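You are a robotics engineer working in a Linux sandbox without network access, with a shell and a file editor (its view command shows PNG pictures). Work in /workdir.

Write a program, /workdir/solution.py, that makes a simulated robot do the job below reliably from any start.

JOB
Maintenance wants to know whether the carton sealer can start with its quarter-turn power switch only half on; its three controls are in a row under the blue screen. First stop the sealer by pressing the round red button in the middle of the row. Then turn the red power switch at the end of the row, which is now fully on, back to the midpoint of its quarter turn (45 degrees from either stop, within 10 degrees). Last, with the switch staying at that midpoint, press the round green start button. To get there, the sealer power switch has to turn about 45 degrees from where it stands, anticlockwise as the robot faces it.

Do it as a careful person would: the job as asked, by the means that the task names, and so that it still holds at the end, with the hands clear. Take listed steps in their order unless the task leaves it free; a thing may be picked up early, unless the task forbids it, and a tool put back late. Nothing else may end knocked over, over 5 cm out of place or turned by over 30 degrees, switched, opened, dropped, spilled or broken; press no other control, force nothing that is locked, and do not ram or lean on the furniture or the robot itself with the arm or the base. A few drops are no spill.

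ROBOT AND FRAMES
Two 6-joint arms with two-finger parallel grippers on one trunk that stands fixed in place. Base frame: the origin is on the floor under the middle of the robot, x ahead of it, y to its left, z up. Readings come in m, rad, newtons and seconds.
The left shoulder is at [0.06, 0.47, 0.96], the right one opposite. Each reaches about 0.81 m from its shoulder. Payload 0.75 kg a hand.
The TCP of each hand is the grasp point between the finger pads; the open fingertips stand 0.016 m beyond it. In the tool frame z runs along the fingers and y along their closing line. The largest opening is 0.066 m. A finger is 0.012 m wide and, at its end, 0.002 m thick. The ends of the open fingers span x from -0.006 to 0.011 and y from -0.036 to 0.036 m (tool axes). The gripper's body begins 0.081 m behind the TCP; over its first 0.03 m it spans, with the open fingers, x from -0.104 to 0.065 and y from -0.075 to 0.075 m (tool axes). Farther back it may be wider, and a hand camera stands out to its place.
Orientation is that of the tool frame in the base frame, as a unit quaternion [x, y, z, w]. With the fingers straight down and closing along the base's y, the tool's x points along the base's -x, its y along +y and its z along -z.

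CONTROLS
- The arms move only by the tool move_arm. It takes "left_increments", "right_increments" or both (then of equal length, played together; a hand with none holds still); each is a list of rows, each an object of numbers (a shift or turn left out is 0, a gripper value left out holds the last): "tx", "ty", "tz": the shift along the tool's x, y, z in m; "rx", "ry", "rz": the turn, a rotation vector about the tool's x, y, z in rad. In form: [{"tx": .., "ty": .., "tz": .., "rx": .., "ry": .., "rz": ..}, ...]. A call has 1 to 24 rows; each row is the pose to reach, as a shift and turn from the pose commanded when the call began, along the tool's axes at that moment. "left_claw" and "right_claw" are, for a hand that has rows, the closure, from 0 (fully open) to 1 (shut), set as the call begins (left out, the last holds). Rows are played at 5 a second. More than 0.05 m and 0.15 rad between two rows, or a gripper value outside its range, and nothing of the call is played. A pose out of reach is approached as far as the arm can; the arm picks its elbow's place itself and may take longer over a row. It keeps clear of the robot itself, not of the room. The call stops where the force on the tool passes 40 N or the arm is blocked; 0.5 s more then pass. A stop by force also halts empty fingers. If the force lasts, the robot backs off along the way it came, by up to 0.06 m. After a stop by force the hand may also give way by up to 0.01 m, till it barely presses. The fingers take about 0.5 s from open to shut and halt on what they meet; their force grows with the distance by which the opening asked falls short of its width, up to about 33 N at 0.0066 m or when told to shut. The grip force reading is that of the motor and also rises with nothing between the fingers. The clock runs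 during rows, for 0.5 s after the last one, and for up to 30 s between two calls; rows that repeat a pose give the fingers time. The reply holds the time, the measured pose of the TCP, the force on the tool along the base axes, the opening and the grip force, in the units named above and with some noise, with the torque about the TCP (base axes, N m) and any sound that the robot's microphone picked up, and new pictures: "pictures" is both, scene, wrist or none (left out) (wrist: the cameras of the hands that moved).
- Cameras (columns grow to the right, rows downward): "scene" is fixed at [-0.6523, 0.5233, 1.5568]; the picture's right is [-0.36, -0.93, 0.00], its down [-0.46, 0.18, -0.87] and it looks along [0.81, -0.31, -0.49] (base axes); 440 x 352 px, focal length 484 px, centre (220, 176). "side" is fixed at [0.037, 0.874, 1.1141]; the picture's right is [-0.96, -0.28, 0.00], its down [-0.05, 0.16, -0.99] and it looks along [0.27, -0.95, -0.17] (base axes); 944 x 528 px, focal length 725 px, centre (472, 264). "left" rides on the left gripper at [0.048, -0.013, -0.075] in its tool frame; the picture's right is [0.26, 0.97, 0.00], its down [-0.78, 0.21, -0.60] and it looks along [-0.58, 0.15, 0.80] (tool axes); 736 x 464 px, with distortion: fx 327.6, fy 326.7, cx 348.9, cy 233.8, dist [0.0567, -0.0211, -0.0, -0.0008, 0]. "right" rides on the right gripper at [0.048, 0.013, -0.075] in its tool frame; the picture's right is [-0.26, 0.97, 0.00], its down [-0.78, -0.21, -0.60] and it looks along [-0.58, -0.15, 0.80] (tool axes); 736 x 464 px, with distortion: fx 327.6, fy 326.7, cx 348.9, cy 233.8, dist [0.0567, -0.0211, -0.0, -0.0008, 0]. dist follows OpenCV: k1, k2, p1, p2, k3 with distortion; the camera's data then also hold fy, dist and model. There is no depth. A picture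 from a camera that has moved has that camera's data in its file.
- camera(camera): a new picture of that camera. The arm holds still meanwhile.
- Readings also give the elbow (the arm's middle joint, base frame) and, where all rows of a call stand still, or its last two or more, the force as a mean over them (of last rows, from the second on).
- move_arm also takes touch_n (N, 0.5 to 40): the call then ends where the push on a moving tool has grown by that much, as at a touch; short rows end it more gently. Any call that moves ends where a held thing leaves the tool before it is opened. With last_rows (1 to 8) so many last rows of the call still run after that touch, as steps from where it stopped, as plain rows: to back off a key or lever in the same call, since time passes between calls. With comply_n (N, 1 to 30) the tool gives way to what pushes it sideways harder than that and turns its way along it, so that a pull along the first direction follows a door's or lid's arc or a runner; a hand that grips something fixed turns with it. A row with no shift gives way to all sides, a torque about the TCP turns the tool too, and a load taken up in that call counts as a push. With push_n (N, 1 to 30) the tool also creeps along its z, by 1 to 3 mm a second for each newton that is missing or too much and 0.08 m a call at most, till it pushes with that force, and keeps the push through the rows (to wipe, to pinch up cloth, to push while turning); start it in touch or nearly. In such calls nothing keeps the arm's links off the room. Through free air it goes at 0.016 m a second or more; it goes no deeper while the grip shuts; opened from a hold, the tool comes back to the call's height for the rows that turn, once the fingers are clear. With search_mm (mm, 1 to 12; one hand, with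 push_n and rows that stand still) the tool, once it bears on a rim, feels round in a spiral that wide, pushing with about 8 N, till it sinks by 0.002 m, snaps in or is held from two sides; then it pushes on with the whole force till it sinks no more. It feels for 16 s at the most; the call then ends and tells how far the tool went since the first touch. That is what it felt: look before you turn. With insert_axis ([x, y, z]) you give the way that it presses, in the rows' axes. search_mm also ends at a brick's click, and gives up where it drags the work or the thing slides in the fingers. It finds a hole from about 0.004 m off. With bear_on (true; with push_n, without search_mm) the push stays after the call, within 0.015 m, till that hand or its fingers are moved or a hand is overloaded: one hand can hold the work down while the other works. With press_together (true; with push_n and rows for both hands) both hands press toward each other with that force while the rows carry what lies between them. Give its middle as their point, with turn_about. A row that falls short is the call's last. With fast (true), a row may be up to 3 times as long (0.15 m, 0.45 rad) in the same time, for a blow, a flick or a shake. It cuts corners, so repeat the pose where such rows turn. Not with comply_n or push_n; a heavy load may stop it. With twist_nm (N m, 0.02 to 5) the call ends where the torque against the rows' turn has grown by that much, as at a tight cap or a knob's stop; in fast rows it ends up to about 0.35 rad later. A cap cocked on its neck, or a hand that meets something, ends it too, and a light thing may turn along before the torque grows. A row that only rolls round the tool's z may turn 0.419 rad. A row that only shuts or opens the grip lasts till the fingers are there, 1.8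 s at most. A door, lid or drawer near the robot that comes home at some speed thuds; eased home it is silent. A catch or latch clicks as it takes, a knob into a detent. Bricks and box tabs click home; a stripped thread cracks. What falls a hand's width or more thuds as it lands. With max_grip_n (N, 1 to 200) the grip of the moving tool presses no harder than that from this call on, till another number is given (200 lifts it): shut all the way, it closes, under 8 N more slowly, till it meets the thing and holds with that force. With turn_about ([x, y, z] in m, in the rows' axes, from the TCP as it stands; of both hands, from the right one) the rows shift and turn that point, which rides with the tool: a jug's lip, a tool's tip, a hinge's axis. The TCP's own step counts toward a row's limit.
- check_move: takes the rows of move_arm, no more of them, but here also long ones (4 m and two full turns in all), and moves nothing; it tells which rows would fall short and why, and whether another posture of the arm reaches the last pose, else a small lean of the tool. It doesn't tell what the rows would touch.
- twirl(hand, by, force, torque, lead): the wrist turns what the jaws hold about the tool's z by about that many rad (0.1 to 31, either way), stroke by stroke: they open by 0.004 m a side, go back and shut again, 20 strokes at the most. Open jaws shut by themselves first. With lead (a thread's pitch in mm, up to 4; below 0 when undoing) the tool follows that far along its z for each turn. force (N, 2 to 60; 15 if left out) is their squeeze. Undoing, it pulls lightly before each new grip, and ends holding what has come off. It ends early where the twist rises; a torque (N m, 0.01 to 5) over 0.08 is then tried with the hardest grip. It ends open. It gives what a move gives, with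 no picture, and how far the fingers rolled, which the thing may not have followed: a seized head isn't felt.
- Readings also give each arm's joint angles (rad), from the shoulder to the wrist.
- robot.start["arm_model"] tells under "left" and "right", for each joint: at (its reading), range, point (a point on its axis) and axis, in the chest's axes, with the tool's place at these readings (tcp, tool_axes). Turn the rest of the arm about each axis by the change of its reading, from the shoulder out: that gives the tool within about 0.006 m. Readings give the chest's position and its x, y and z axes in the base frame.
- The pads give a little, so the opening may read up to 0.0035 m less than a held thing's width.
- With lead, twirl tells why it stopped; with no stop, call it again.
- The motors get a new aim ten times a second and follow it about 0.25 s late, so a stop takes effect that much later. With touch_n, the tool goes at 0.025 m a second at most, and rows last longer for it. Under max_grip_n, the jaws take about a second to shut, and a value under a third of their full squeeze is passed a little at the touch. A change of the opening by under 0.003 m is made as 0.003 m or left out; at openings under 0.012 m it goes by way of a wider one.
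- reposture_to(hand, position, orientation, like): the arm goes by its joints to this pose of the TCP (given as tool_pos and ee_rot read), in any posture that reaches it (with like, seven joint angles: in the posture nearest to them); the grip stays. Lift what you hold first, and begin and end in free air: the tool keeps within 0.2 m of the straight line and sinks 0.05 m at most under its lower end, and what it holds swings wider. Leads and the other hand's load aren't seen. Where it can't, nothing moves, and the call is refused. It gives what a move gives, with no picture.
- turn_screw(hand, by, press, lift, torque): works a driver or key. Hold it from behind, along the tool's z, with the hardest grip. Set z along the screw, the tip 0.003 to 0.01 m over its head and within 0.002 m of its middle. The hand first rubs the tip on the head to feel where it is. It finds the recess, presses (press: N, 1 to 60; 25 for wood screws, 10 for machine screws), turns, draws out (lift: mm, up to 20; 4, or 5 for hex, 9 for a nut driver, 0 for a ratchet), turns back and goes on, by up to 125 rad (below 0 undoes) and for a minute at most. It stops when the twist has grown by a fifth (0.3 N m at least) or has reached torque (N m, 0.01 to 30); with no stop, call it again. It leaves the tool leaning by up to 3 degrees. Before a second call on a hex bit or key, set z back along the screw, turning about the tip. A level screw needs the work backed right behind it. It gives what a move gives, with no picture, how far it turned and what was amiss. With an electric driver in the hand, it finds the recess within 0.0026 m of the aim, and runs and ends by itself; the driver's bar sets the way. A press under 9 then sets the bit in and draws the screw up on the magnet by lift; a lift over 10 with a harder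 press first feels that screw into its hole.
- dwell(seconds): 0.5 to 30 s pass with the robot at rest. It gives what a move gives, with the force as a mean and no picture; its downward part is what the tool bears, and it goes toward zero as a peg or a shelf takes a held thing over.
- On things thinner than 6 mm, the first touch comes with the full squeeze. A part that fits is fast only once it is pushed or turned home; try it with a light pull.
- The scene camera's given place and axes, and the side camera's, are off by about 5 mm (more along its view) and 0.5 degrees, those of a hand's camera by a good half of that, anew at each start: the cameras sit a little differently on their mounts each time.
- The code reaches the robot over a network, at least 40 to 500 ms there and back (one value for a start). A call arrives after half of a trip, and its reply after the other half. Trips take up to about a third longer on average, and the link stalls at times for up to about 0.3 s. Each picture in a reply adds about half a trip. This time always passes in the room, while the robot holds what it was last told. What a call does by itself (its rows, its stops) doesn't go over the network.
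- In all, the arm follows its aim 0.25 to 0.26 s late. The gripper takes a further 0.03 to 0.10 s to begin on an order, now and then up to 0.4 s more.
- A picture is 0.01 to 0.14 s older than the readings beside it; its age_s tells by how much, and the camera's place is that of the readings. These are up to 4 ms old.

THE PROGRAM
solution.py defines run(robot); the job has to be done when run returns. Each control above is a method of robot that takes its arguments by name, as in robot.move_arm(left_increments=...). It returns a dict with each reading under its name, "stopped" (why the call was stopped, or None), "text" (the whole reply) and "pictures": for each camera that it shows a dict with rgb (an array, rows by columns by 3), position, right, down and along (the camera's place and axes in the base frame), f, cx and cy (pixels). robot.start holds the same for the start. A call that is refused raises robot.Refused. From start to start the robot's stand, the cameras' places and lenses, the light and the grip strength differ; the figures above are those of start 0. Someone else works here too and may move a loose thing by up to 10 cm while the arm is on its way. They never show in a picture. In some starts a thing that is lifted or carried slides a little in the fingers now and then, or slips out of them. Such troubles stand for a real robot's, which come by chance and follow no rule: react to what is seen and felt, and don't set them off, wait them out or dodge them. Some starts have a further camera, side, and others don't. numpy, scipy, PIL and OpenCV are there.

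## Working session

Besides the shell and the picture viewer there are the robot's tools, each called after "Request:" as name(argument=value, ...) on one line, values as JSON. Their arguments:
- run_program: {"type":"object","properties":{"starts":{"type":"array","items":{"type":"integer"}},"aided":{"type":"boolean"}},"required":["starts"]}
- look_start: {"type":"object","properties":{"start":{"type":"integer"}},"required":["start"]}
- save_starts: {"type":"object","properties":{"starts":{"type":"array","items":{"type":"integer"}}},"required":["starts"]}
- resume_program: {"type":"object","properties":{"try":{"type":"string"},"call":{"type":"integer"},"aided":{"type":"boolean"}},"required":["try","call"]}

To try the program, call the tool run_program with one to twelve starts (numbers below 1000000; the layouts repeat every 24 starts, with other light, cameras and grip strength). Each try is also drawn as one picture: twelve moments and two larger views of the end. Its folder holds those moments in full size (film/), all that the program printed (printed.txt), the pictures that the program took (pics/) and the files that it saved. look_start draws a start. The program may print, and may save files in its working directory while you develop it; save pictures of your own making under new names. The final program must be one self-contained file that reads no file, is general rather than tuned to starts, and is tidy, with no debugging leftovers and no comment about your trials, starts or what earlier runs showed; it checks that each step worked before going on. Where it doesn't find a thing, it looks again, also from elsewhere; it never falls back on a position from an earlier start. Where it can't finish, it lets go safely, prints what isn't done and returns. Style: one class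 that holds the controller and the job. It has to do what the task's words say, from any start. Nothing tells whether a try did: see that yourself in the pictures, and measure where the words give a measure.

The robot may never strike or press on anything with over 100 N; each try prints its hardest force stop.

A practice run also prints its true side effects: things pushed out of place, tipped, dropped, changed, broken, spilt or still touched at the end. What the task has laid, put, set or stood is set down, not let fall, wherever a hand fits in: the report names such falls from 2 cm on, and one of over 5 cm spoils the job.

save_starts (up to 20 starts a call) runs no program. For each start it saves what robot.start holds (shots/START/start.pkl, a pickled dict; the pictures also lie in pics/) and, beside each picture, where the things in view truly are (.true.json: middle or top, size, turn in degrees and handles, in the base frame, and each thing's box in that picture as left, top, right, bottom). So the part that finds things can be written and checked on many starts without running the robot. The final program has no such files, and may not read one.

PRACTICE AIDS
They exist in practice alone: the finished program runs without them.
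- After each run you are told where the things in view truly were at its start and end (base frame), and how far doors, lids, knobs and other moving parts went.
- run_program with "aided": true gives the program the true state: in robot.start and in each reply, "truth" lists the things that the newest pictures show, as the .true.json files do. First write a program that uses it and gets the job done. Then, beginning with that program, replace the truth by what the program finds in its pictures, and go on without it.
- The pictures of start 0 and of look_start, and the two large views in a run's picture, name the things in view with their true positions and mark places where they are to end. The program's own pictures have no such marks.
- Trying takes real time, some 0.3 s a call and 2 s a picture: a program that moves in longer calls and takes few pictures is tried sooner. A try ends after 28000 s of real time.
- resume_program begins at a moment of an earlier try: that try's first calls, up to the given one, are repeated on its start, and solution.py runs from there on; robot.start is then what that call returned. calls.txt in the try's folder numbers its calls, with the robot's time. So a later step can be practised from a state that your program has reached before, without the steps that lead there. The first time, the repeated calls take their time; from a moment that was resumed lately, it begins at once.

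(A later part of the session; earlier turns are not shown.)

Request:
run_program(starts=[0])

```text
start 0: the program ran to its end; ended at 119 s after 123 calls; force stops 0; side effects: none; picture: runs/008_start0/film.png
truly, at the start (base frame, m): sealer stop button middle [0.359, 0.265, 0.885], slid to -0.0 (shut 0.0, open 0.004); sealer power switch middle [0.355, 0.158, 0.885], turned to 90.0 degrees (shut 0.0, open 90.0); sealer start button middle [0.359, 0.368, 0.885], slid to -0.0 (shut 0.0, open 0.004)
truly, at the end (base frame, m): sealer stop button middle [0.359, 0.265, 0.885], slid to -0.0 (shut 0.0, open 0.004); sealer power switch middle [0.355, 0.158, 0.885], turned to 44.3 degrees (shut 0.0, open 90.0); sealer start button middle [0.359, 0.368, 0.885], slid to -0.0 (shut 0.0, open 0.004)
truly, parts that move: sealer stop button slides from 0 (shut) to 4 (open) mm: -0 at the start, -0 to 4 on the way, -0 at the end; sealer power switch turns from 0 (shut) to 90 (open) degrees: 90 at the start, 44.3 to 90 on the way, 44.3 at the end; sealer start button slides from 0 (shut) to 4 (open) mm: -0 at the start, -0 to 4 on the way, -0 at the end
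[-1.6 -3.9  1.6] [ 0.9 -0.7 -0.4] -> tip [-101.9   19.    67.4] F [-4.6  3.5  3. ]   
   look t=98.0 tip [-101.6   18.7   67.7] pitch 19.9 yaw -0.4 roll 0.3 off [-6.7 -2.8 18.8] skew [ 6.2 -1.5 -5. ] ang 47.2 0.84 1.00 0.00 0.00 0.16 F [-4.6  3.5  3. ] gap 65.9 
  shift [ 3.6  0.3 41.9] [-0.4  0.1  0.1] -> tip [-103.     1.2   32.5] F [-6.4  4.   9.2]   
   look t=99.6 tip [-100.6    0.1   33.1] pitch 20.2 yaw -0.2 roll 0.2 off [-7.3 -5.1 17.7] skew [ 6.1 -1.4 -5.2] ang 47.2 0.87 0.66 0.00 0.00 0.14 F [-6.4  4.   9.2] gap 65.9 
  shift [-1.3  2.1  3. ] [-0.2 -0.2  0.1] -> tip [-102.6   -0.3   29.9] F [-5.4  3.7  8.1]   
   look t=100.8 tip [-102.4   -0.2   29.7] pitch 19.8 yaw -0.4 roll 0.2 off [-7.2 -5.3 17.7] skew [ 6.  -1.7 -5.2] ang 47.2 0.99 0.57 0.00 0.00 0.13 F [-5.4  3.7  8.1] gap 65.9 
  jaws 1.0 gap 0.0 F [-2.8  6.1  1.2] 
  shift [-4.2 -1.6  8.1] [0.1 0.4 0.1] -> tip [-102.3   -2.9   21.1] F [-6.2  1.7 -6. ]   
  shift [-0.7 -0.2  1.9] [0. 0. 0.] -> tip [-102.    -2.2   19.1] F [-8.8  1.5 -2.5]   
  shift [-0.7 -0.2  1.9] [0. 0. 0.] -> tip [-101.6   -2.1   17.4] F [-10.8   3.1   2.7]   
  shift [-0.7 -0.2  1.9] [0. 0. 0.] -> tip [-101.6   -2.1   15.5] F [-14.6   3.8   4.3]  CLICK ['heard: click']
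  shift [-0.7 -0.2  1.9] [0. 0. 0.] -> tip [-101.5   -2.5   15. ] F [-23.6   4.8   1.9]   
  shift [  7.4   1.7 -18.5] [-0. -0.  0.] -> tip [-100.7   -3.5   28.6] F [  6.6  -4.3 -11.4]   
  shift [  2.3   3.2 -41.2] [ 0.3 -0.1 -0. ] -> tip [-101.2    9.7   67.9] F [  6.3  -7.4 -13.4]   
  jaws 0.0 gap 65.9 F [ 5.7 -4.  -6.6] 
The start button clicked.
swing left [ 80.2  19.2 128.   96.3 -67.9 -29.1]
   reached [ 0.2 -0.1  0.6  0.  -0.2  0.2] t=116.3
   look t=116.3 tip [98.  16.  66.4] pitch 19.4 yaw 1.6 roll -0.8 off [-9.3  0.4 18.9] skew [ 6.3 -2.1 -3.8] ang 49.4 0.43 0.87 0.96 1.00 0.37 F [-2.5  9.5  4.3] gap 65.9 
  shift [-0.4 -8.9  3.6] [ 1.5  0.6 -0.3] -> tip [105.4  14.2  62.1] F [-4.3 10.4  4.8]   
   look t=117.5 tip [105.9  12.6  60.3] pitch 19.8 yaw 1.4 roll 0.0 off [-7.6 -0.4 17.2] skew [ 6.3 -2.6 -2.7] ang 47.4 0.21 0.81 0.96 1.00 0.41 F [-4.3 10.4  4.8] gap 65.9 
  shift [ -0.5   0.4 -42.9] [1.3 0.2 0.5] -> tip [111.   20.4  96.3] F [  2.2 -12.6  -9.5]   
   look t=119.0 tip [110.1  20.7  95.6] pitch 20.3 yaw 0.3 roll -0.8 off [-6.9  0.6 17.5] skew [ 6.1 -2.5 -2.9] ang 47.7 0.54 0.84 1.00 1.00 0.46 F [  2.2 -12.6  -9.5] gap 65.9 
The switch stands 46.3 degrees back from fully on.
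Done: sealer stopped, power switch half on, START pressed.
```

```bash
cd /workdir && cat runs/008_start0/printed.txt | cut -c1-220
```

```text
swing right [ 73.5  27.8  15.   -0.1 115.7  51.7]
   reached [-0.1  1.7  2.1  0.  -0.9  0.3] t=4.5
panel [369.6 266.1 891.2] [-100.     0.8    0. ] left -1
swing left [ 86.2   7.1 152.3  91.4 -74.5 -21.4]
   reached [-0.3 -0.3 -0.3 -0.1  0.9  0.2] t=14.7
   look t=14.7 tip [ 5.3 36.8 95.7] pitch 12.8 yaw -2.6 roll -5.1 off [-7.8 -2.9 17.3] skew [ 5.8 -3.1 -3.8] ang -0.5 0.74 0.98 0.66 0.85 0.48 F [ 2.7 -2.5  6.1] gap 65.9 
  shift [13.9  5.3 31.8] [-2.5  2.3 -5.9] -> tip [-6.1 14.6 70.3] F [-2.4  6.9  7.5]   
   look t=16.4 tip [-6.1 14.7 69.7] pitch 14.5 yaw 0.2 roll -1.8 off [-7.2 -2.9 17.6] skew [ 6.3 -2.8 -4.1] ang 2.1 0.40 1.00 0.80 0.60 0.20 F [-2.4  6.9  7.5] gap 65.9 
  shift [ 0.7 -5.9  0.5] [ 0.2  0.5 -1.8] -> tip [ 0.1 14.  68.7] F [-3.   8.1  6.6]   
   look t=17.7 tip [ 0.2 13.8 68.9] pitch 15.0 yaw 0.2 roll -0.3 off [-7.4 -3.  17.3] skew [ 6.4 -2.7 -4. ] ang 1.3 0.53 1.00 0.82 0.86 0.20 F [-3.   8.1  6.6] gap 65.9 
  shift [ 1.4 -1.1 41.2] [ 0.2  0.  -0.3] -> tip [-0.8 -1.5 31.5] F [-5.6  6.5  7.1]   
   look t=19.3 tip [ 0.5 -1.4 31.9] pitch 15.5 yaw 0.2 roll 0.0 off [-7.7 -4.2 17.5] skew [ 6.5 -2.4 -4.1] ang 1.3 0.14 1.00 0.45 0.00 0.19 F [-5.6  6.5  7.1] gap 65.9 
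  jaws 1.0 gap 0.0 F [-5.4  5.8  5. ] 
  shift [-5.1 -0.7 10.2] [ 0.1 -0.5  0.2] -> tip [ 1.4  0.2 20.4] F [-4.8  7.   6.3]   
  shift [-0.6 -0.2  1.9] [0. 0. 0.] -> tip [ 1.8  1.2 18.1] F [-5.4  7.2  6.7]   
  shift [-0.6 -0.2  1.9] [0. 0. 0.] -> tip [ 1.4  1.3 17.1] F [-6.8  6.6  7.7]   
  shift [-0.6 -0.2  1.9] [0. 0. 0.] -> tip [ 1.4  1.2 15.7] F [-8.4  7.1  7.1]   
  shift [-0.6 -0.2  1.9] [0. 0. 0.] -> tip [ 1.6  1.4 13.7] F [-10.4   7.4   6.9]  CLICK ['heard: click']
  shift [-0.6 -0.2  1.9] [0. 0. 0.] -> tip [ 1.6  1.2 12.8] F [-15.7   9.3   8.4]   
  shift [  5.9   1.5 -19. ] [0. 0. 0.] -> tip [ 4.1 -0.5 28.5] F [ 3.7 -3.   1.5]   
  shift [  0.8   4.  -39.5] [-0.1 -0.1 -0.1] -> tip [ 0.7  5.9 66.6] F [  4.   -9.7 -12.3]   
  jaws 0.0 gap 65.9 F [ 0.8 -5.1 -9.3] 
The stop button clicked.
swing left [ 79.8  18.4 128.6  95.4 -66.5 -29. ]
   reached [ 0.3  0.1  0.6 -0.1 -0.5  0.3] t=35.6
   look t=35.6 tip [99.9 15.7 64.1] pitch 19.8 yaw 1.3 roll -0.4 off [-8.1 -0.6 18.6] skew [ 6.3 -2.2 -3. ] ang 1.9 0.35 0.89 1.00 0.97 0.39 F [-2.7 10.2  4.6] gap 65.9 
  shift [ 0.  -6.8  1.5] [1.2 0.2 0.1] -> tip [106.2  13.6  62.6] F [-4.3  9.8  5.3]   
   look t=36.8 tip [105.8  12.2  61.6] pitch 20.4 yaw 0.6 roll 0.0 off [-7.2 -0.3 17.1] skew [ 6.3 -2.6 -2.8] ang 1.3 0.24 0.83 1.00 0.90 0.42 F [-4.3  9.8  5.3] gap 65.9 
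   look t=36.8 tip [105.9  12.2  61.5] pitch 20.4 yaw 0.6 roll 0.0 off [-7.1 -0.4 17.1] skew [ 6.3 -2.6 -2.7] ang 1.4 0.22 0.83 0.99 0.92 0.42 F [-4.3  9.8  5.3] gap 65.9 
  shift [-4.2 -1.5 24.9] [ 1.  -0.4 -1. ] -> tip [108.2   7.4  37. ] F [-4.7  9.1  5.3]   
   look t=38.5 tip [108.7   7.1  37.7] pitch 19.4 yaw -0.7 roll 1.3 off [-7.8 -1.  16.6] skew [ 6.2 -3.  -2.7] ang 1.6 0.01 0.58 0.96 0.94 0.33 F [-4.7  9.1  5.3] gap 65.9 
  shift [-1.3  1.6 29. ] [-0.2  0.6 -0.2] -> tip [106.3  -3.7  11. ] F [-5.5  9.8  6.4]   
   look t=40.5 tip [106.2  -4.3  10.8] pitch 19.5 yaw -0.8 roll 1.5 off [-7.7 -0.8 15.9] skew [ 6.1 -3.6 -2.8] ang 2.0 0.00 0.28 0.91 0.88 0.17 F [-5.5  9.8  6.4] gap 65.9 
  jaws 1.0 gap 39.9 F [-4.9  9.   5.8] 
   look t=42.2 tip [106.6  -4.1  10.6] pitch 19.4 yaw -0.9 roll 1.6 off [-7.6 -0.8 16. ] skew [ 6.1 -3.7 -2.7] ang 2.3 0.00 0.40 0.78 0.92 0.15 F [-4.9  9.   5.8] gap 39.9 
  shift [0.2 1.1 0.1] [  5.3  -0.1 -15.1] -> tip [106.8  -4.4   9.8] F [-11.5   3.2   7.7]   
   look t=44.1 tip [108.5  -4.1  10.9] pitch 17.8 yaw -4.8 roll 17.2 off [-8.8 -2.5 16.2] skew [ 6.5 -3.9 -2.4] ang 18.5 0.00 0.18 0.80 0.86 0.06 F [-11.5   3.2   7.7] gap 39.9 
  shift [-0.1  1.   0. ] [  5.    0.2 -15.2] -> tip [108.5  -3.7  10.4] F [-9.8  4.5  8. ]   
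   look: NONE
  jaws 0.0 gap 65.7 F [-3.6  3.8  4.5] 
  shift [  7.1   1.6 -18.6] [-0. -0.  0.] -> tip [112.3  -6.9  29.7] F [ 3.8 -6.  -1.5]   
  shift [ -0.8   0.2 -37.3] [ 0.  -0.2 -0.1] -> tip [104.6  -0.3  64. ] F [  4.6 -10.4 -11.5]   
   look t=50.9 tip [106.3   0.6  64.2] pitch 16.3 yaw -11.2 roll 33.3 off [-8.9 -3.9 17. ] skew [ 5.5 -4.1 -3.3] ang 34.8 0.14 0.53 0.98 0.95 0.14 F [  4.6 -10.4 -11.5] gap 65.7 
The switch stands 33.5 degrees back from fully on.
swing left [ 77.7  15.7 139.8  76.8 -63.   17.7]
   reached [ 0.2  1.8 -0.3  0.2  0.1 -0.2] t=55.0
   look t=55.0 tip [97.4  2.7 63.5] pitch 17.2 yaw -11.4 roll 33.2 off [-9.1 -3.6 17. ] skew [ 5.6 -3.9 -3.4] ang 34.6 0.24 0.65 1.00 0.93 0.14 F [  0.3 -10.3 -11.8] gap 65.7 
  shift [-7.2 -6.7 -2.2] [ 0.8 -0.5 -1.4] -> tip [97.  11.5 62. ] F [  1.2  -9.8 -11.1]   
   look t=56.3 tip [96.6 11.7 61.7] pitch 16.7 yaw -11.6 roll 34.7 off [-8.8 -3.3 17.2] skew [ 5.6 -3.9 -3.2] ang 34.1 0.22 0.52 1.00 0.95 0.13 F [  1.2  -9.8 -11.1] gap 65.7 
  shift [-0.3 -3.4 26.2] [ 0.1 -0.2  0.7] -> tip [101.   14.9  37.9] F [-5.2  9.2  5.1]   
   look t=57.7 tip [101.1  14.1  38. ] pitch 15.6 yaw -11.3 roll 35.3 off [-9.  -3.4 16.3] skew [ 5.7 -4.  -2.9] ang 33.9 0.19 0.03 0.97 0.94 0.10 F [-5.2  9.2  5.1] gap 65.7 
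  shift [6.8 3.7 4.3] [-0.3  0.8  1.2] -> tip [103.5   5.2  36.8] F [-4.5  8.5  5.8]   
   look t=59.0 tip [104.2   5.2  36.4] pitch 16.1 yaw -11.6 roll 33.9 off [-8.6 -4.1 16.2] skew [ 5.7 -4.5 -2.8] ang 33.7 0.18 0.30 0.98 0.93 0.07 F [-4.5  8.5  5.8] gap 65.7 
  shift [-1.4 -0.7 27.3] [-0.3  0.2 -0.2] -> tip [108.9  -3.9  10.6] F [-4.9  8.8  5.3]   
   look t=60.8 tip [108.8  -4.    9.9] pitch 15.3 yaw -11.7 roll 35.5 off [-8.  -3.9 15.7] skew [ 4.2 -5.4 -2.4] ang 34.9 0.00 0.09 0.94 0.91 0.07 F [-4.9  8.8  5.3] gap 65.7 
  jaws 1.0 gap 39.9 F [-3.5 10.2  5.9] 
   look: NONE
  jaws 0.0 gap 65.7 F [-2.3  3.4  6.2] 
  shift [  7.5   1.7 -18.5] [0. 0. 0.] -> tip [110.4  -6.6  26.3] F [ 3.9 -5.6  0.6]   
  shift [  0.9  -0.  -38.5] [ 0.3 -0.1 -0.5] -> tip [103.7  -0.4  64.1] F [  4.6  -9.7 -10.8]   
   look t=68.0 tip [103.6   0.3  65.4] pitch 17.0 yaw -11.9 roll 33.7 off [-9.1 -3.7 16.9] skew [ 5.5 -4.  -3.4] ang 34.7 0.16 0.60 0.97 0.95 0.13 F [  4.6  -9.7 -10.8] gap 65.7 
The switch stands 33.4 degrees back from fully on.
swing left [ 77.7  15.8 139.7  77.  -63.1  17.5]
   reached [ 0.1  2.1 -0.1 -0.2  0.1  0.3] t=71.9
   look t=71.9 tip [97.2  1.8 63.5] pitch 17.1 yaw -11.3 roll 33.1 off [-9.3 -3.7 17.1] skew [ 5.6 -3.9 -3.4] ang 34.4 0.20 0.61 1.00 0.92 0.13 F [  0.9 -10.3 -11.7] gap 65.7 
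  shift [-7.7 -7.4 -2.5] [ 0.8 -0.4 -1.4] -> tip [97.5 12.1 62.8] F [  2.2  -8.4 -11.7]   
   look t=73.0 tip [96.9 12.1 62.5] pitch 16.7 yaw -11.3 roll 34.5 off [-9.  -3.2 17.1] skew [ 5.7 -3.9 -3.2] ang 33.6 0.20 0.51 1.00 1.00 0.13 F [  2.2  -8.4 -11.7] gap 65.7 
  shift [-0.5 -3.1 27.1] [ 0.2 -0.   1. ] -> tip [100.5  16.6  36.8] F [-5.4  8.7  5.7]   
   look t=74.5 tip [100.6  16.2  36.8] pitch 16.1 yaw -11.2 roll 34.6 off [-9.1 -3.4 16.7] skew [ 5.8 -3.7 -2.9] ang 33.7 0.33 0.04 0.93 1.00 0.10 F [-5.4  8.7  5.7] gap 65.7 
  shift [9.1 4.7 3.8] [-0.1  0.5  1.1] -> tip [103.6   4.8  35.8] F [-3.5  8.4  5.5]   
   look t=75.7 tip [103.9   4.4  35.7] pitch 15.9 yaw -12.1 roll 33.8 off [-8.9 -3.6 16.2] skew [ 5.6 -4.4 -3.4] ang 34.3 0.31 0.35 0.97 0.93 0.10 F [-3.5  8.4  5.5] gap 65.7 
  shift [-1.3 -1.5 26.4] [-0.9  0.2 -0.1] -> tip [108.9  -3.3  11.7] F [-5.2  8.7  5.3]   
   look t=77.5 tip [109.4  -3.3  11.1] pitch 15.0 yaw -10.9 roll 35.9 off [-8.5 -4.1 15.7] skew [ 3.7 -5.4 -2.1] ang 35.0 0.00 0.08 0.91 0.94 0.06 F [-5.2  8.7  5.3] gap 65.7 
  shift [-1.6 -0.4  0.2] [-0.5  1.5  2.2] -> tip [108.  -11.8  10.5] F [-2.5 -0.9 -7.6]   
   look t=78.9 tip [108.2 -12.1  10.2] pitch 16.8 yaw -11.2 roll 31.5 off [-8.2 -4.2 15.3] skew [ 4.4 -6.2 -2.7] ang 34.5 0.00 0.09 0.89 0.91 0.12 F [-2.5 -0.9 -7.6] gap 65.7 
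  shift [-6.4 -5.7 -3.8] [ 0.3 -0.1 -2.1] -> tip [108.3  -5.7   9.5] F [  0.9  -2.9 -11.4]   
   look t=80.5 tip [107.5  -5.4   9.1] pitch 17.4 yaw -10.8 roll 33.8 off [-7.7 -3.4 15.7] skew [ 3.6 -5.3 -2.1] ang 34.9 0.00 0.08 0.89 0.90 0.06 F [  0.9  -2.9 -11.4] gap 65.7 
  shift [-0.7 -2.3 -2.2] [ 0.9 -0.3  0.5] -> tip [109.1  -2.6  10.1] F [ 3.6 -5.4 -9.2]   
   look t=81.6 tip [109.2  -2.7  10.5] pitch 16.7 yaw -10.9 roll 34.4 off [-8.2 -3.6 15.6] skew [ 3.2 -5.2 -1.7] ang 35.1 0.00 0.07 0.85 0.93 0.07 F [ 3.6 -5.4 -9.2] gap 65.7 
  jaws 1.0 gap 40.1 F [ 3.6 -9.6 -6.7] 
   look t=83.2 tip [108.6  -3.1  10.6] pitch 16.3 yaw -10.8 roll 32.0 off [-8.2 -3.6 15.4] skew [ 5.4 -6.2 -2.5] ang 32.4 0.00 0.23 0.94 0.82 0.10 F [ 3.6 -9.6 -6.7] gap 40.1 
  shift [0.1 1.1 0.1] [  4.7  -0.1 -13.2] -> tip [107.8  -2.5  10. ] F [10.  -4.9 -1.2]   
   look: NONE
  jaws 0.0 gap 65.9 F [ 3.1 -2.4 -5.9] 
  shift [  7.4   2.  -18.5] [ 0.  0. -0.] -> tip [111.7  -0.6  30.8] F [  4.6  -9.2 -11.3]   
  shift [ -0.5   2.3 -36. ] [-0.1 -0.1 -0.2] -> tip [101.9   9.5  64.1] F [  3.9 -10.4 -11.2]   
   look t=90.0 tip [102.7  11.1  66.2] pitch 14.9 yaw -16.2 roll 46.6 off [-10.1  -4.1  17.4] skew [ 5.1 -4.2 -3.4] ang 47.2 0.09 0.81 0.99 0.95 0.30 F [  3.9 -10.4 -11.2] gap 65.9 
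The switch stands 45.8 degrees back from fully on.
swing left [ 60.2  -8.8 169.1  70.8 -57.6 -14.9]
   reached [ 0.3  1.1 -0.3 -0.   0.3  0.3] t=94.2
   look t=94.2 tip [-101.2   16.3   65.4] pitch 23.8 yaw -1.0 roll -1.5 off [-6.6 -3.4 19.5] skew [ 6.1 -1.2 -5.1] ang 47.2 0.80 1.00 0.00 0.00 0.19 F [  3.5  -8.7 -10.8] gap 65.9 
  shift [-0.4  1.7 -3.2] [-1.  -3.8 -2. ] -> tip [-104.5   22.9   66.1] F [ 5.4 -0.3  8.6]   
   look t=95.6 tip [-105.8   21.4   65.7] pitch 18.9 yaw -0.3 roll 0.5 off [-6.3 -2.  17.8] skew [ 6.2 -1.9 -5.3] ang 47.2 0.94 0.81 0.00 0.00 0.16 F [ 5.4 -0.3  8.6] gap 65.9 
  shift [ 3.2 -2.5 -1. ] [-0.3  1.1  0.4] -> tip [-107.2   16.3   70.1] F [ 1.1  2.5 -6.5]   
   look t=96.7 tip [-106.8   17.4   70.2] pitch 20.7 yaw 1.0 roll -0.7 off [-6.4 -2.5 19.1] skew [ 6.2 -1.2 -4.9] ang 47.2 0.94 1.00 0.00 0.00 0.18 F [ 1.1  2.5 -6.5] gap 65.9 
  shift [-1.6 -3.9  1.6] [ 0.9 -0.7 -0.4] -> tip [-101.9   19.    67.4] F [-4.6  3.5  3. ]   
   look t=98.0 tip [-101.6   18.7   67.7] pitch 19.9 yaw -0.4 roll 0.3 off [-6.7 -2.8 18.8] skew [ 6.2 -1.5 -5. ] ang 47.2 0.84 1.00 0.00 0.00 0.16 F [-4.6  3.5  3. ] gap 65.9 
  shift [ 3.6  0.3 41.9] [-0.4  0.1  0.1] -> tip [-103.     1.2   32.5] F [-6.4  4.   9.2]   
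   look t=99.6 tip [-100.6    0.1   33.1] pitch 20.2 yaw -0.2 roll 0.2 off [-7.3 -5.1 17.7] skew [ 6.1 -1.4 -5.2] ang 47.2 0.87 0.66 0.00 0.00 0.14 F [-6.4  4.   9.2] gap 65.9 
  shift [-1.3  2.1  3. ] [-0.2 -0.2  0.1] -> tip [-102.6   -0.3   29.9] F [-5.4  3.7  8.1]   
   look t=100.8 tip [-102.4   -0.2   29.7] pitch 19.8 yaw -0.4 roll 0.2 off [-7.2 -5.3 17.7] skew [ 6.  -1.7 -5.2] ang 47.2 0.99 0.57 0.00 0.00 0.13 F [-5.4  3.7  8.1] gap 65.9 
  jaws 1.0 gap 0.0 F [-2.8  6.1  1.2] 
  shift [-4.2 -1.6  8.1] [0.1 0.4 0.1] -> tip [-102.3   -2.9   21.1] F [-6.2  1.7 -6. ]   
  shift [-0.7 -0.2  1.9] [0. 0. 0.] -> tip [-102.    -2.2   19.1] F [-8.8  1.5 -2.5]   
  shift [-0.7 -0.2  1.9] [0. 0. 0.] -> tip [-101.6   -2.1   17.4] F [-10.8   3.1   2.7]   
  shift [-0.7 -0.2  1.9] [0. 0. 0.] -> tip [-101.6   -2.1   15.5] F [-14.6   3.8   4.3]  CLICK ['heard: click']
  shift [-0.7 -0.2  1.9] [0. 0. 0.] -> tip [-101.5   -2.5   15. ] F [-23.6   4.8   1.9]   
  shift [  7.4   1.7 -18.5] [-0. -0.  0.] -> tip [-100.7   -3.5   28.6] F [  6.6  -4.3 -11.4]   
  shift [  2.3   3.2 -41.2] [ 0.3 -0.1 -0. ] -> tip [-101.2    9.7   67.9] F [  6.3  -7.4 -13.4]   
  jaws 0.0 gap 65.9 F [ 5.7 -4.  -6.6] 
The start button clicked.
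swing left [ 80.2  19.2 128.   96.3 -67.9 -29.1]
   reached [ 0.2 -0.1  0.6  0.  -0.2  0.2] t=116.3
   look t=116.3 tip [98.  16.  66.4] pitch 19.4 yaw 1.6 roll -0.8 off [-9.3  0.4 18.9] skew [ 6.3 -2.1 -3.8] ang 49.4 0.43 0.87 0.96 1.00 0.37 F [-2.5  9.5  4.3] gap 65.9 
  shift [-0.4 -8.9  3.6] [ 1.5  0.6 -0.3] -> tip [105.4  14.2  62.1] F [-4.3 10.4  4.8]   
   look t=117.5 tip [105.9  12.6  60.3] pitch 19.8 yaw 1.4 roll 0.0 off [-7.6 -0.4 17.2] skew [ 6.3 -2.6 -2.7] ang 47.4 0.21 0.81 0.96 1.00 0.41 F [-4.3 10.4  4.8] gap 65.9 
  shift [ -0.5   0.4 -42.9] [1.3 0.2 0.5] -> tip [111.   20.4  96.3] F [  2.2 -12.6  -9.5]   
   look t=119.0 tip [110.1  20.7  95.6] pitch 20.3 yaw 0.3 roll -0.8 off [-6.9  0.6 17.5] skew [ 6.1 -2.5 -2.9] ang 47.7 0.54 0.84 1.00 1.00 0.46 F [  2.2 -12.6  -9.5] gap 65.9 
The switch stands 46.3 degrees back from fully on.
Done: sealer stopped, power switch half on, START pressed.
```

View /workdir/runs/008_start0/film.png

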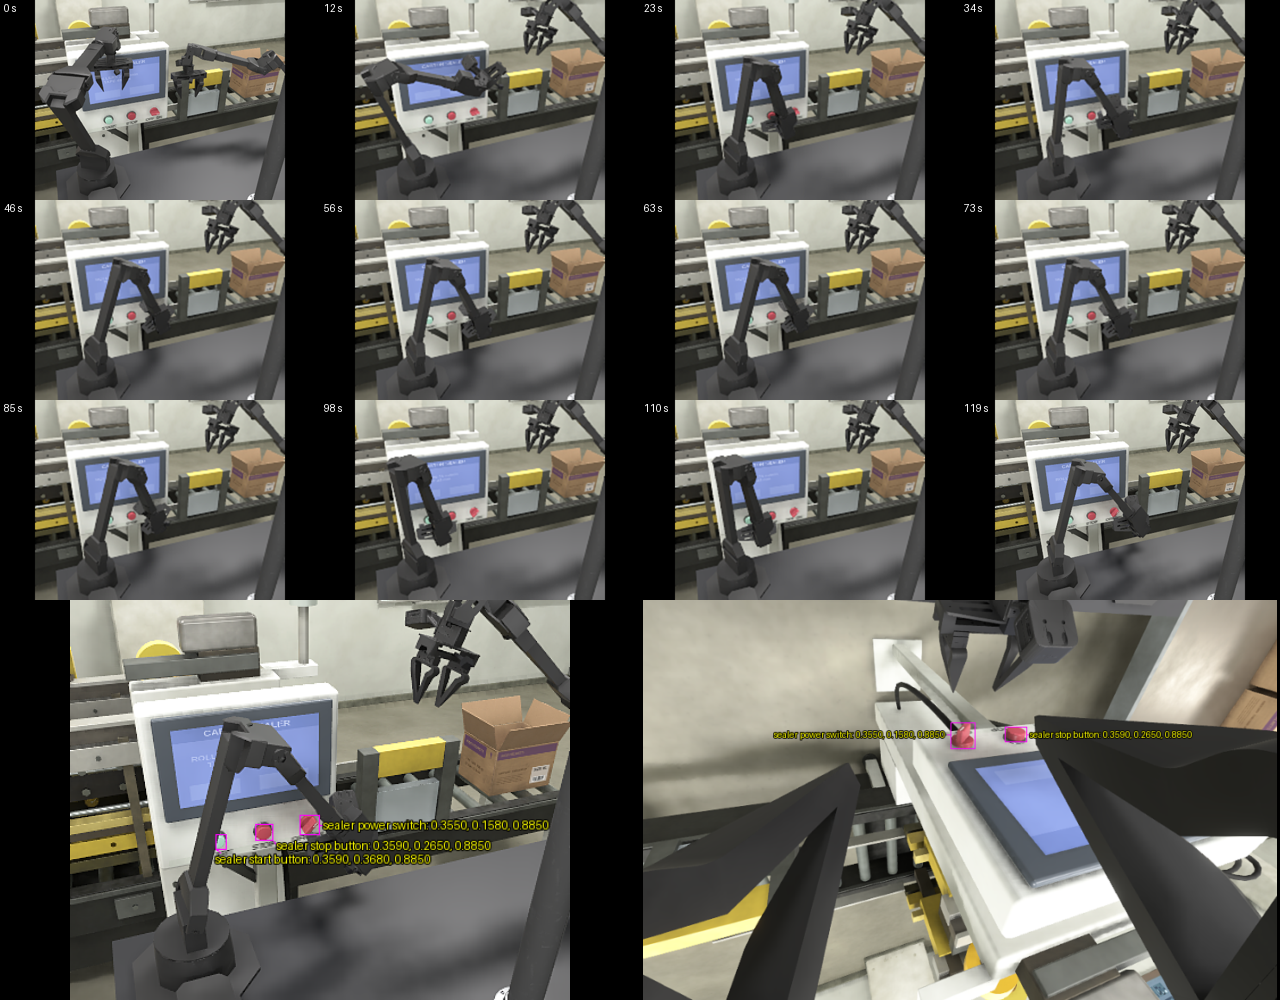

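```bash
cd /workdir && ls runs/008_start0/pics | head -100 | tr '\n' ' '; sed -n 1,75p runs/008_start0/calls.txt | cut -c1-110
```

```text
000_left.json 000_left.png 000_right.json 000_right.png 000_scene.json 000_scene.png 000_side.json 000_side.png 013_left.json 013_left.png 015_left.json 015_left.png 018_left.json 018_left.png 020_left.json 020_left.png 037_left.json 037_left.png 039_left.json 039_left.png 040_left.json 040_left.png 042_left.json 042_left.png 045_left.json 045_left.png 047_left.json 047_left.png 049_left.json 049_left.png 052_left.json 052_left.png 056_left.json 056_left.png 061_left.json 061_left.png 064_left.json 064_left.png 066_left.json 066_left.png 068_left.json 068_left.png 070_left.json 070_left.png 073_left.json 073_left.png 077_left.json 077_left.png 082_left.json 082_left.png 084_left.json 084_left.png 087_left.json 087_left.png 089_left.json 089_left.png 091_left.json 091_left.png 094_left.json 094_left.png 096_left.json 096_left.png 098_left.json 098_left.png 100_left.json 100_left.png 103_left.json 103_left.png 107_left.json 107_left.png 112_left.json 112_left.png 114_left.json 114_left.png 116_left.json 116_left.png 119_left.json 119_left.png 121_left.json 121_left.png 123_left.json 123_left.png 139_left.json 139_left.png 141_left.json 141_left.png 143_left.json 143_left.png 1 2.7 s reposture_to
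2 3.6 s reposture_to
3 4.5 s reposture_to
4 7.1 s reposture_to
5 8.4 s reposture_to
6 9.7 s reposture_to
7 11.0 s reposture_to
8 12.3 s reposture_to
9 13.5 s reposture_to
10 14.7 s reposture_to
11 14.7 s camera
12 16.4 s move_arm
13 16.5 s camera
14 17.7 s move_arm
15 17.8 s camera
16 19.3 s move_arm
17 19.4 s camera
18 21.1 s move_arm
19 22.5 s move_arm
20 23.4 s move_arm
21 24.4 s move_arm
22 25.4 s move_arm
23 26.4 s move_arm
24 27.4 s move_arm
25 28.8 s move_arm
26 30.1 s move_arm
27 31.7 s move_arm
28 33.8 s reposture_to
29 34.8 s reposture_to
30 35.6 s reposture_to
31 35.7 s camera
32 36.8 s move_arm
33 36.9 s camera
34 37.1 s camera
35 38.5 s move_arm
36 38.6 s camera
37 40.5 s move_arm
38 40.6 s camera
39 42.2 s move_arm
40 42.2 s camera
41 44.1 s move_arm
42 44.1 s camera
43 45.9 s move_arm
44 46.0 s camera
45 48.1 s move_arm
46 49.5 s move_arm
47 50.9 s move_arm
48 51.0 s camera
49 53.4 s reposture_to
50 54.2 s reposture_to
51 55.0 s reposture_to
52 55.1 s camera
53 56.3 s move_arm
54 56.3 s camera
55 57.7 s move_arm
56 57.8 s camera
57 59.0 s move_arm
58 59.0 s camera
59 60.8 s move_arm
60 60.9 s camera
61 63.0 s move_arm
62 63.1 s camera
63 65.3 s move_arm
64 66.6 s move_arm
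65 68.0 s move_arm
66 68.1 s camera
67 70.3 s reposture_to
68 71.1 s reposture_to
69 71.9 s reposture_to
70 71.9 s camera
71 73.0 s move_arm
72 73.1 s camera
73 74.5 s move_arm
74 74.5 s camera
75 75.7 s move_arm
```

```bash
cd /workdir && cat > mg.py <<'E'
import sys,cv2,numpy as np,glob
d=sys.argv[1];ims=[]
for k in sys.argv[2:]:
    f=glob.glob(f'runs/{d}*/pics/{int(k):03d}_*.png')[0];im=cv2.imread(f);im=cv2.resize(im,(600,378));cv2.putText(im,k,(5,20),0,.7,(0,255,255),2);ims.append(im)
while len(ims)%3: ims.append(ims[0]*0)
cv2.imwrite('z.png',np.vstack([np.hstack(ims[i:i+3]) for i in range(0,len(ims),3)]))
E
python3 mg.py 008 20 37 45 47 49 52 56 73 103
```

```text
(no output)
```

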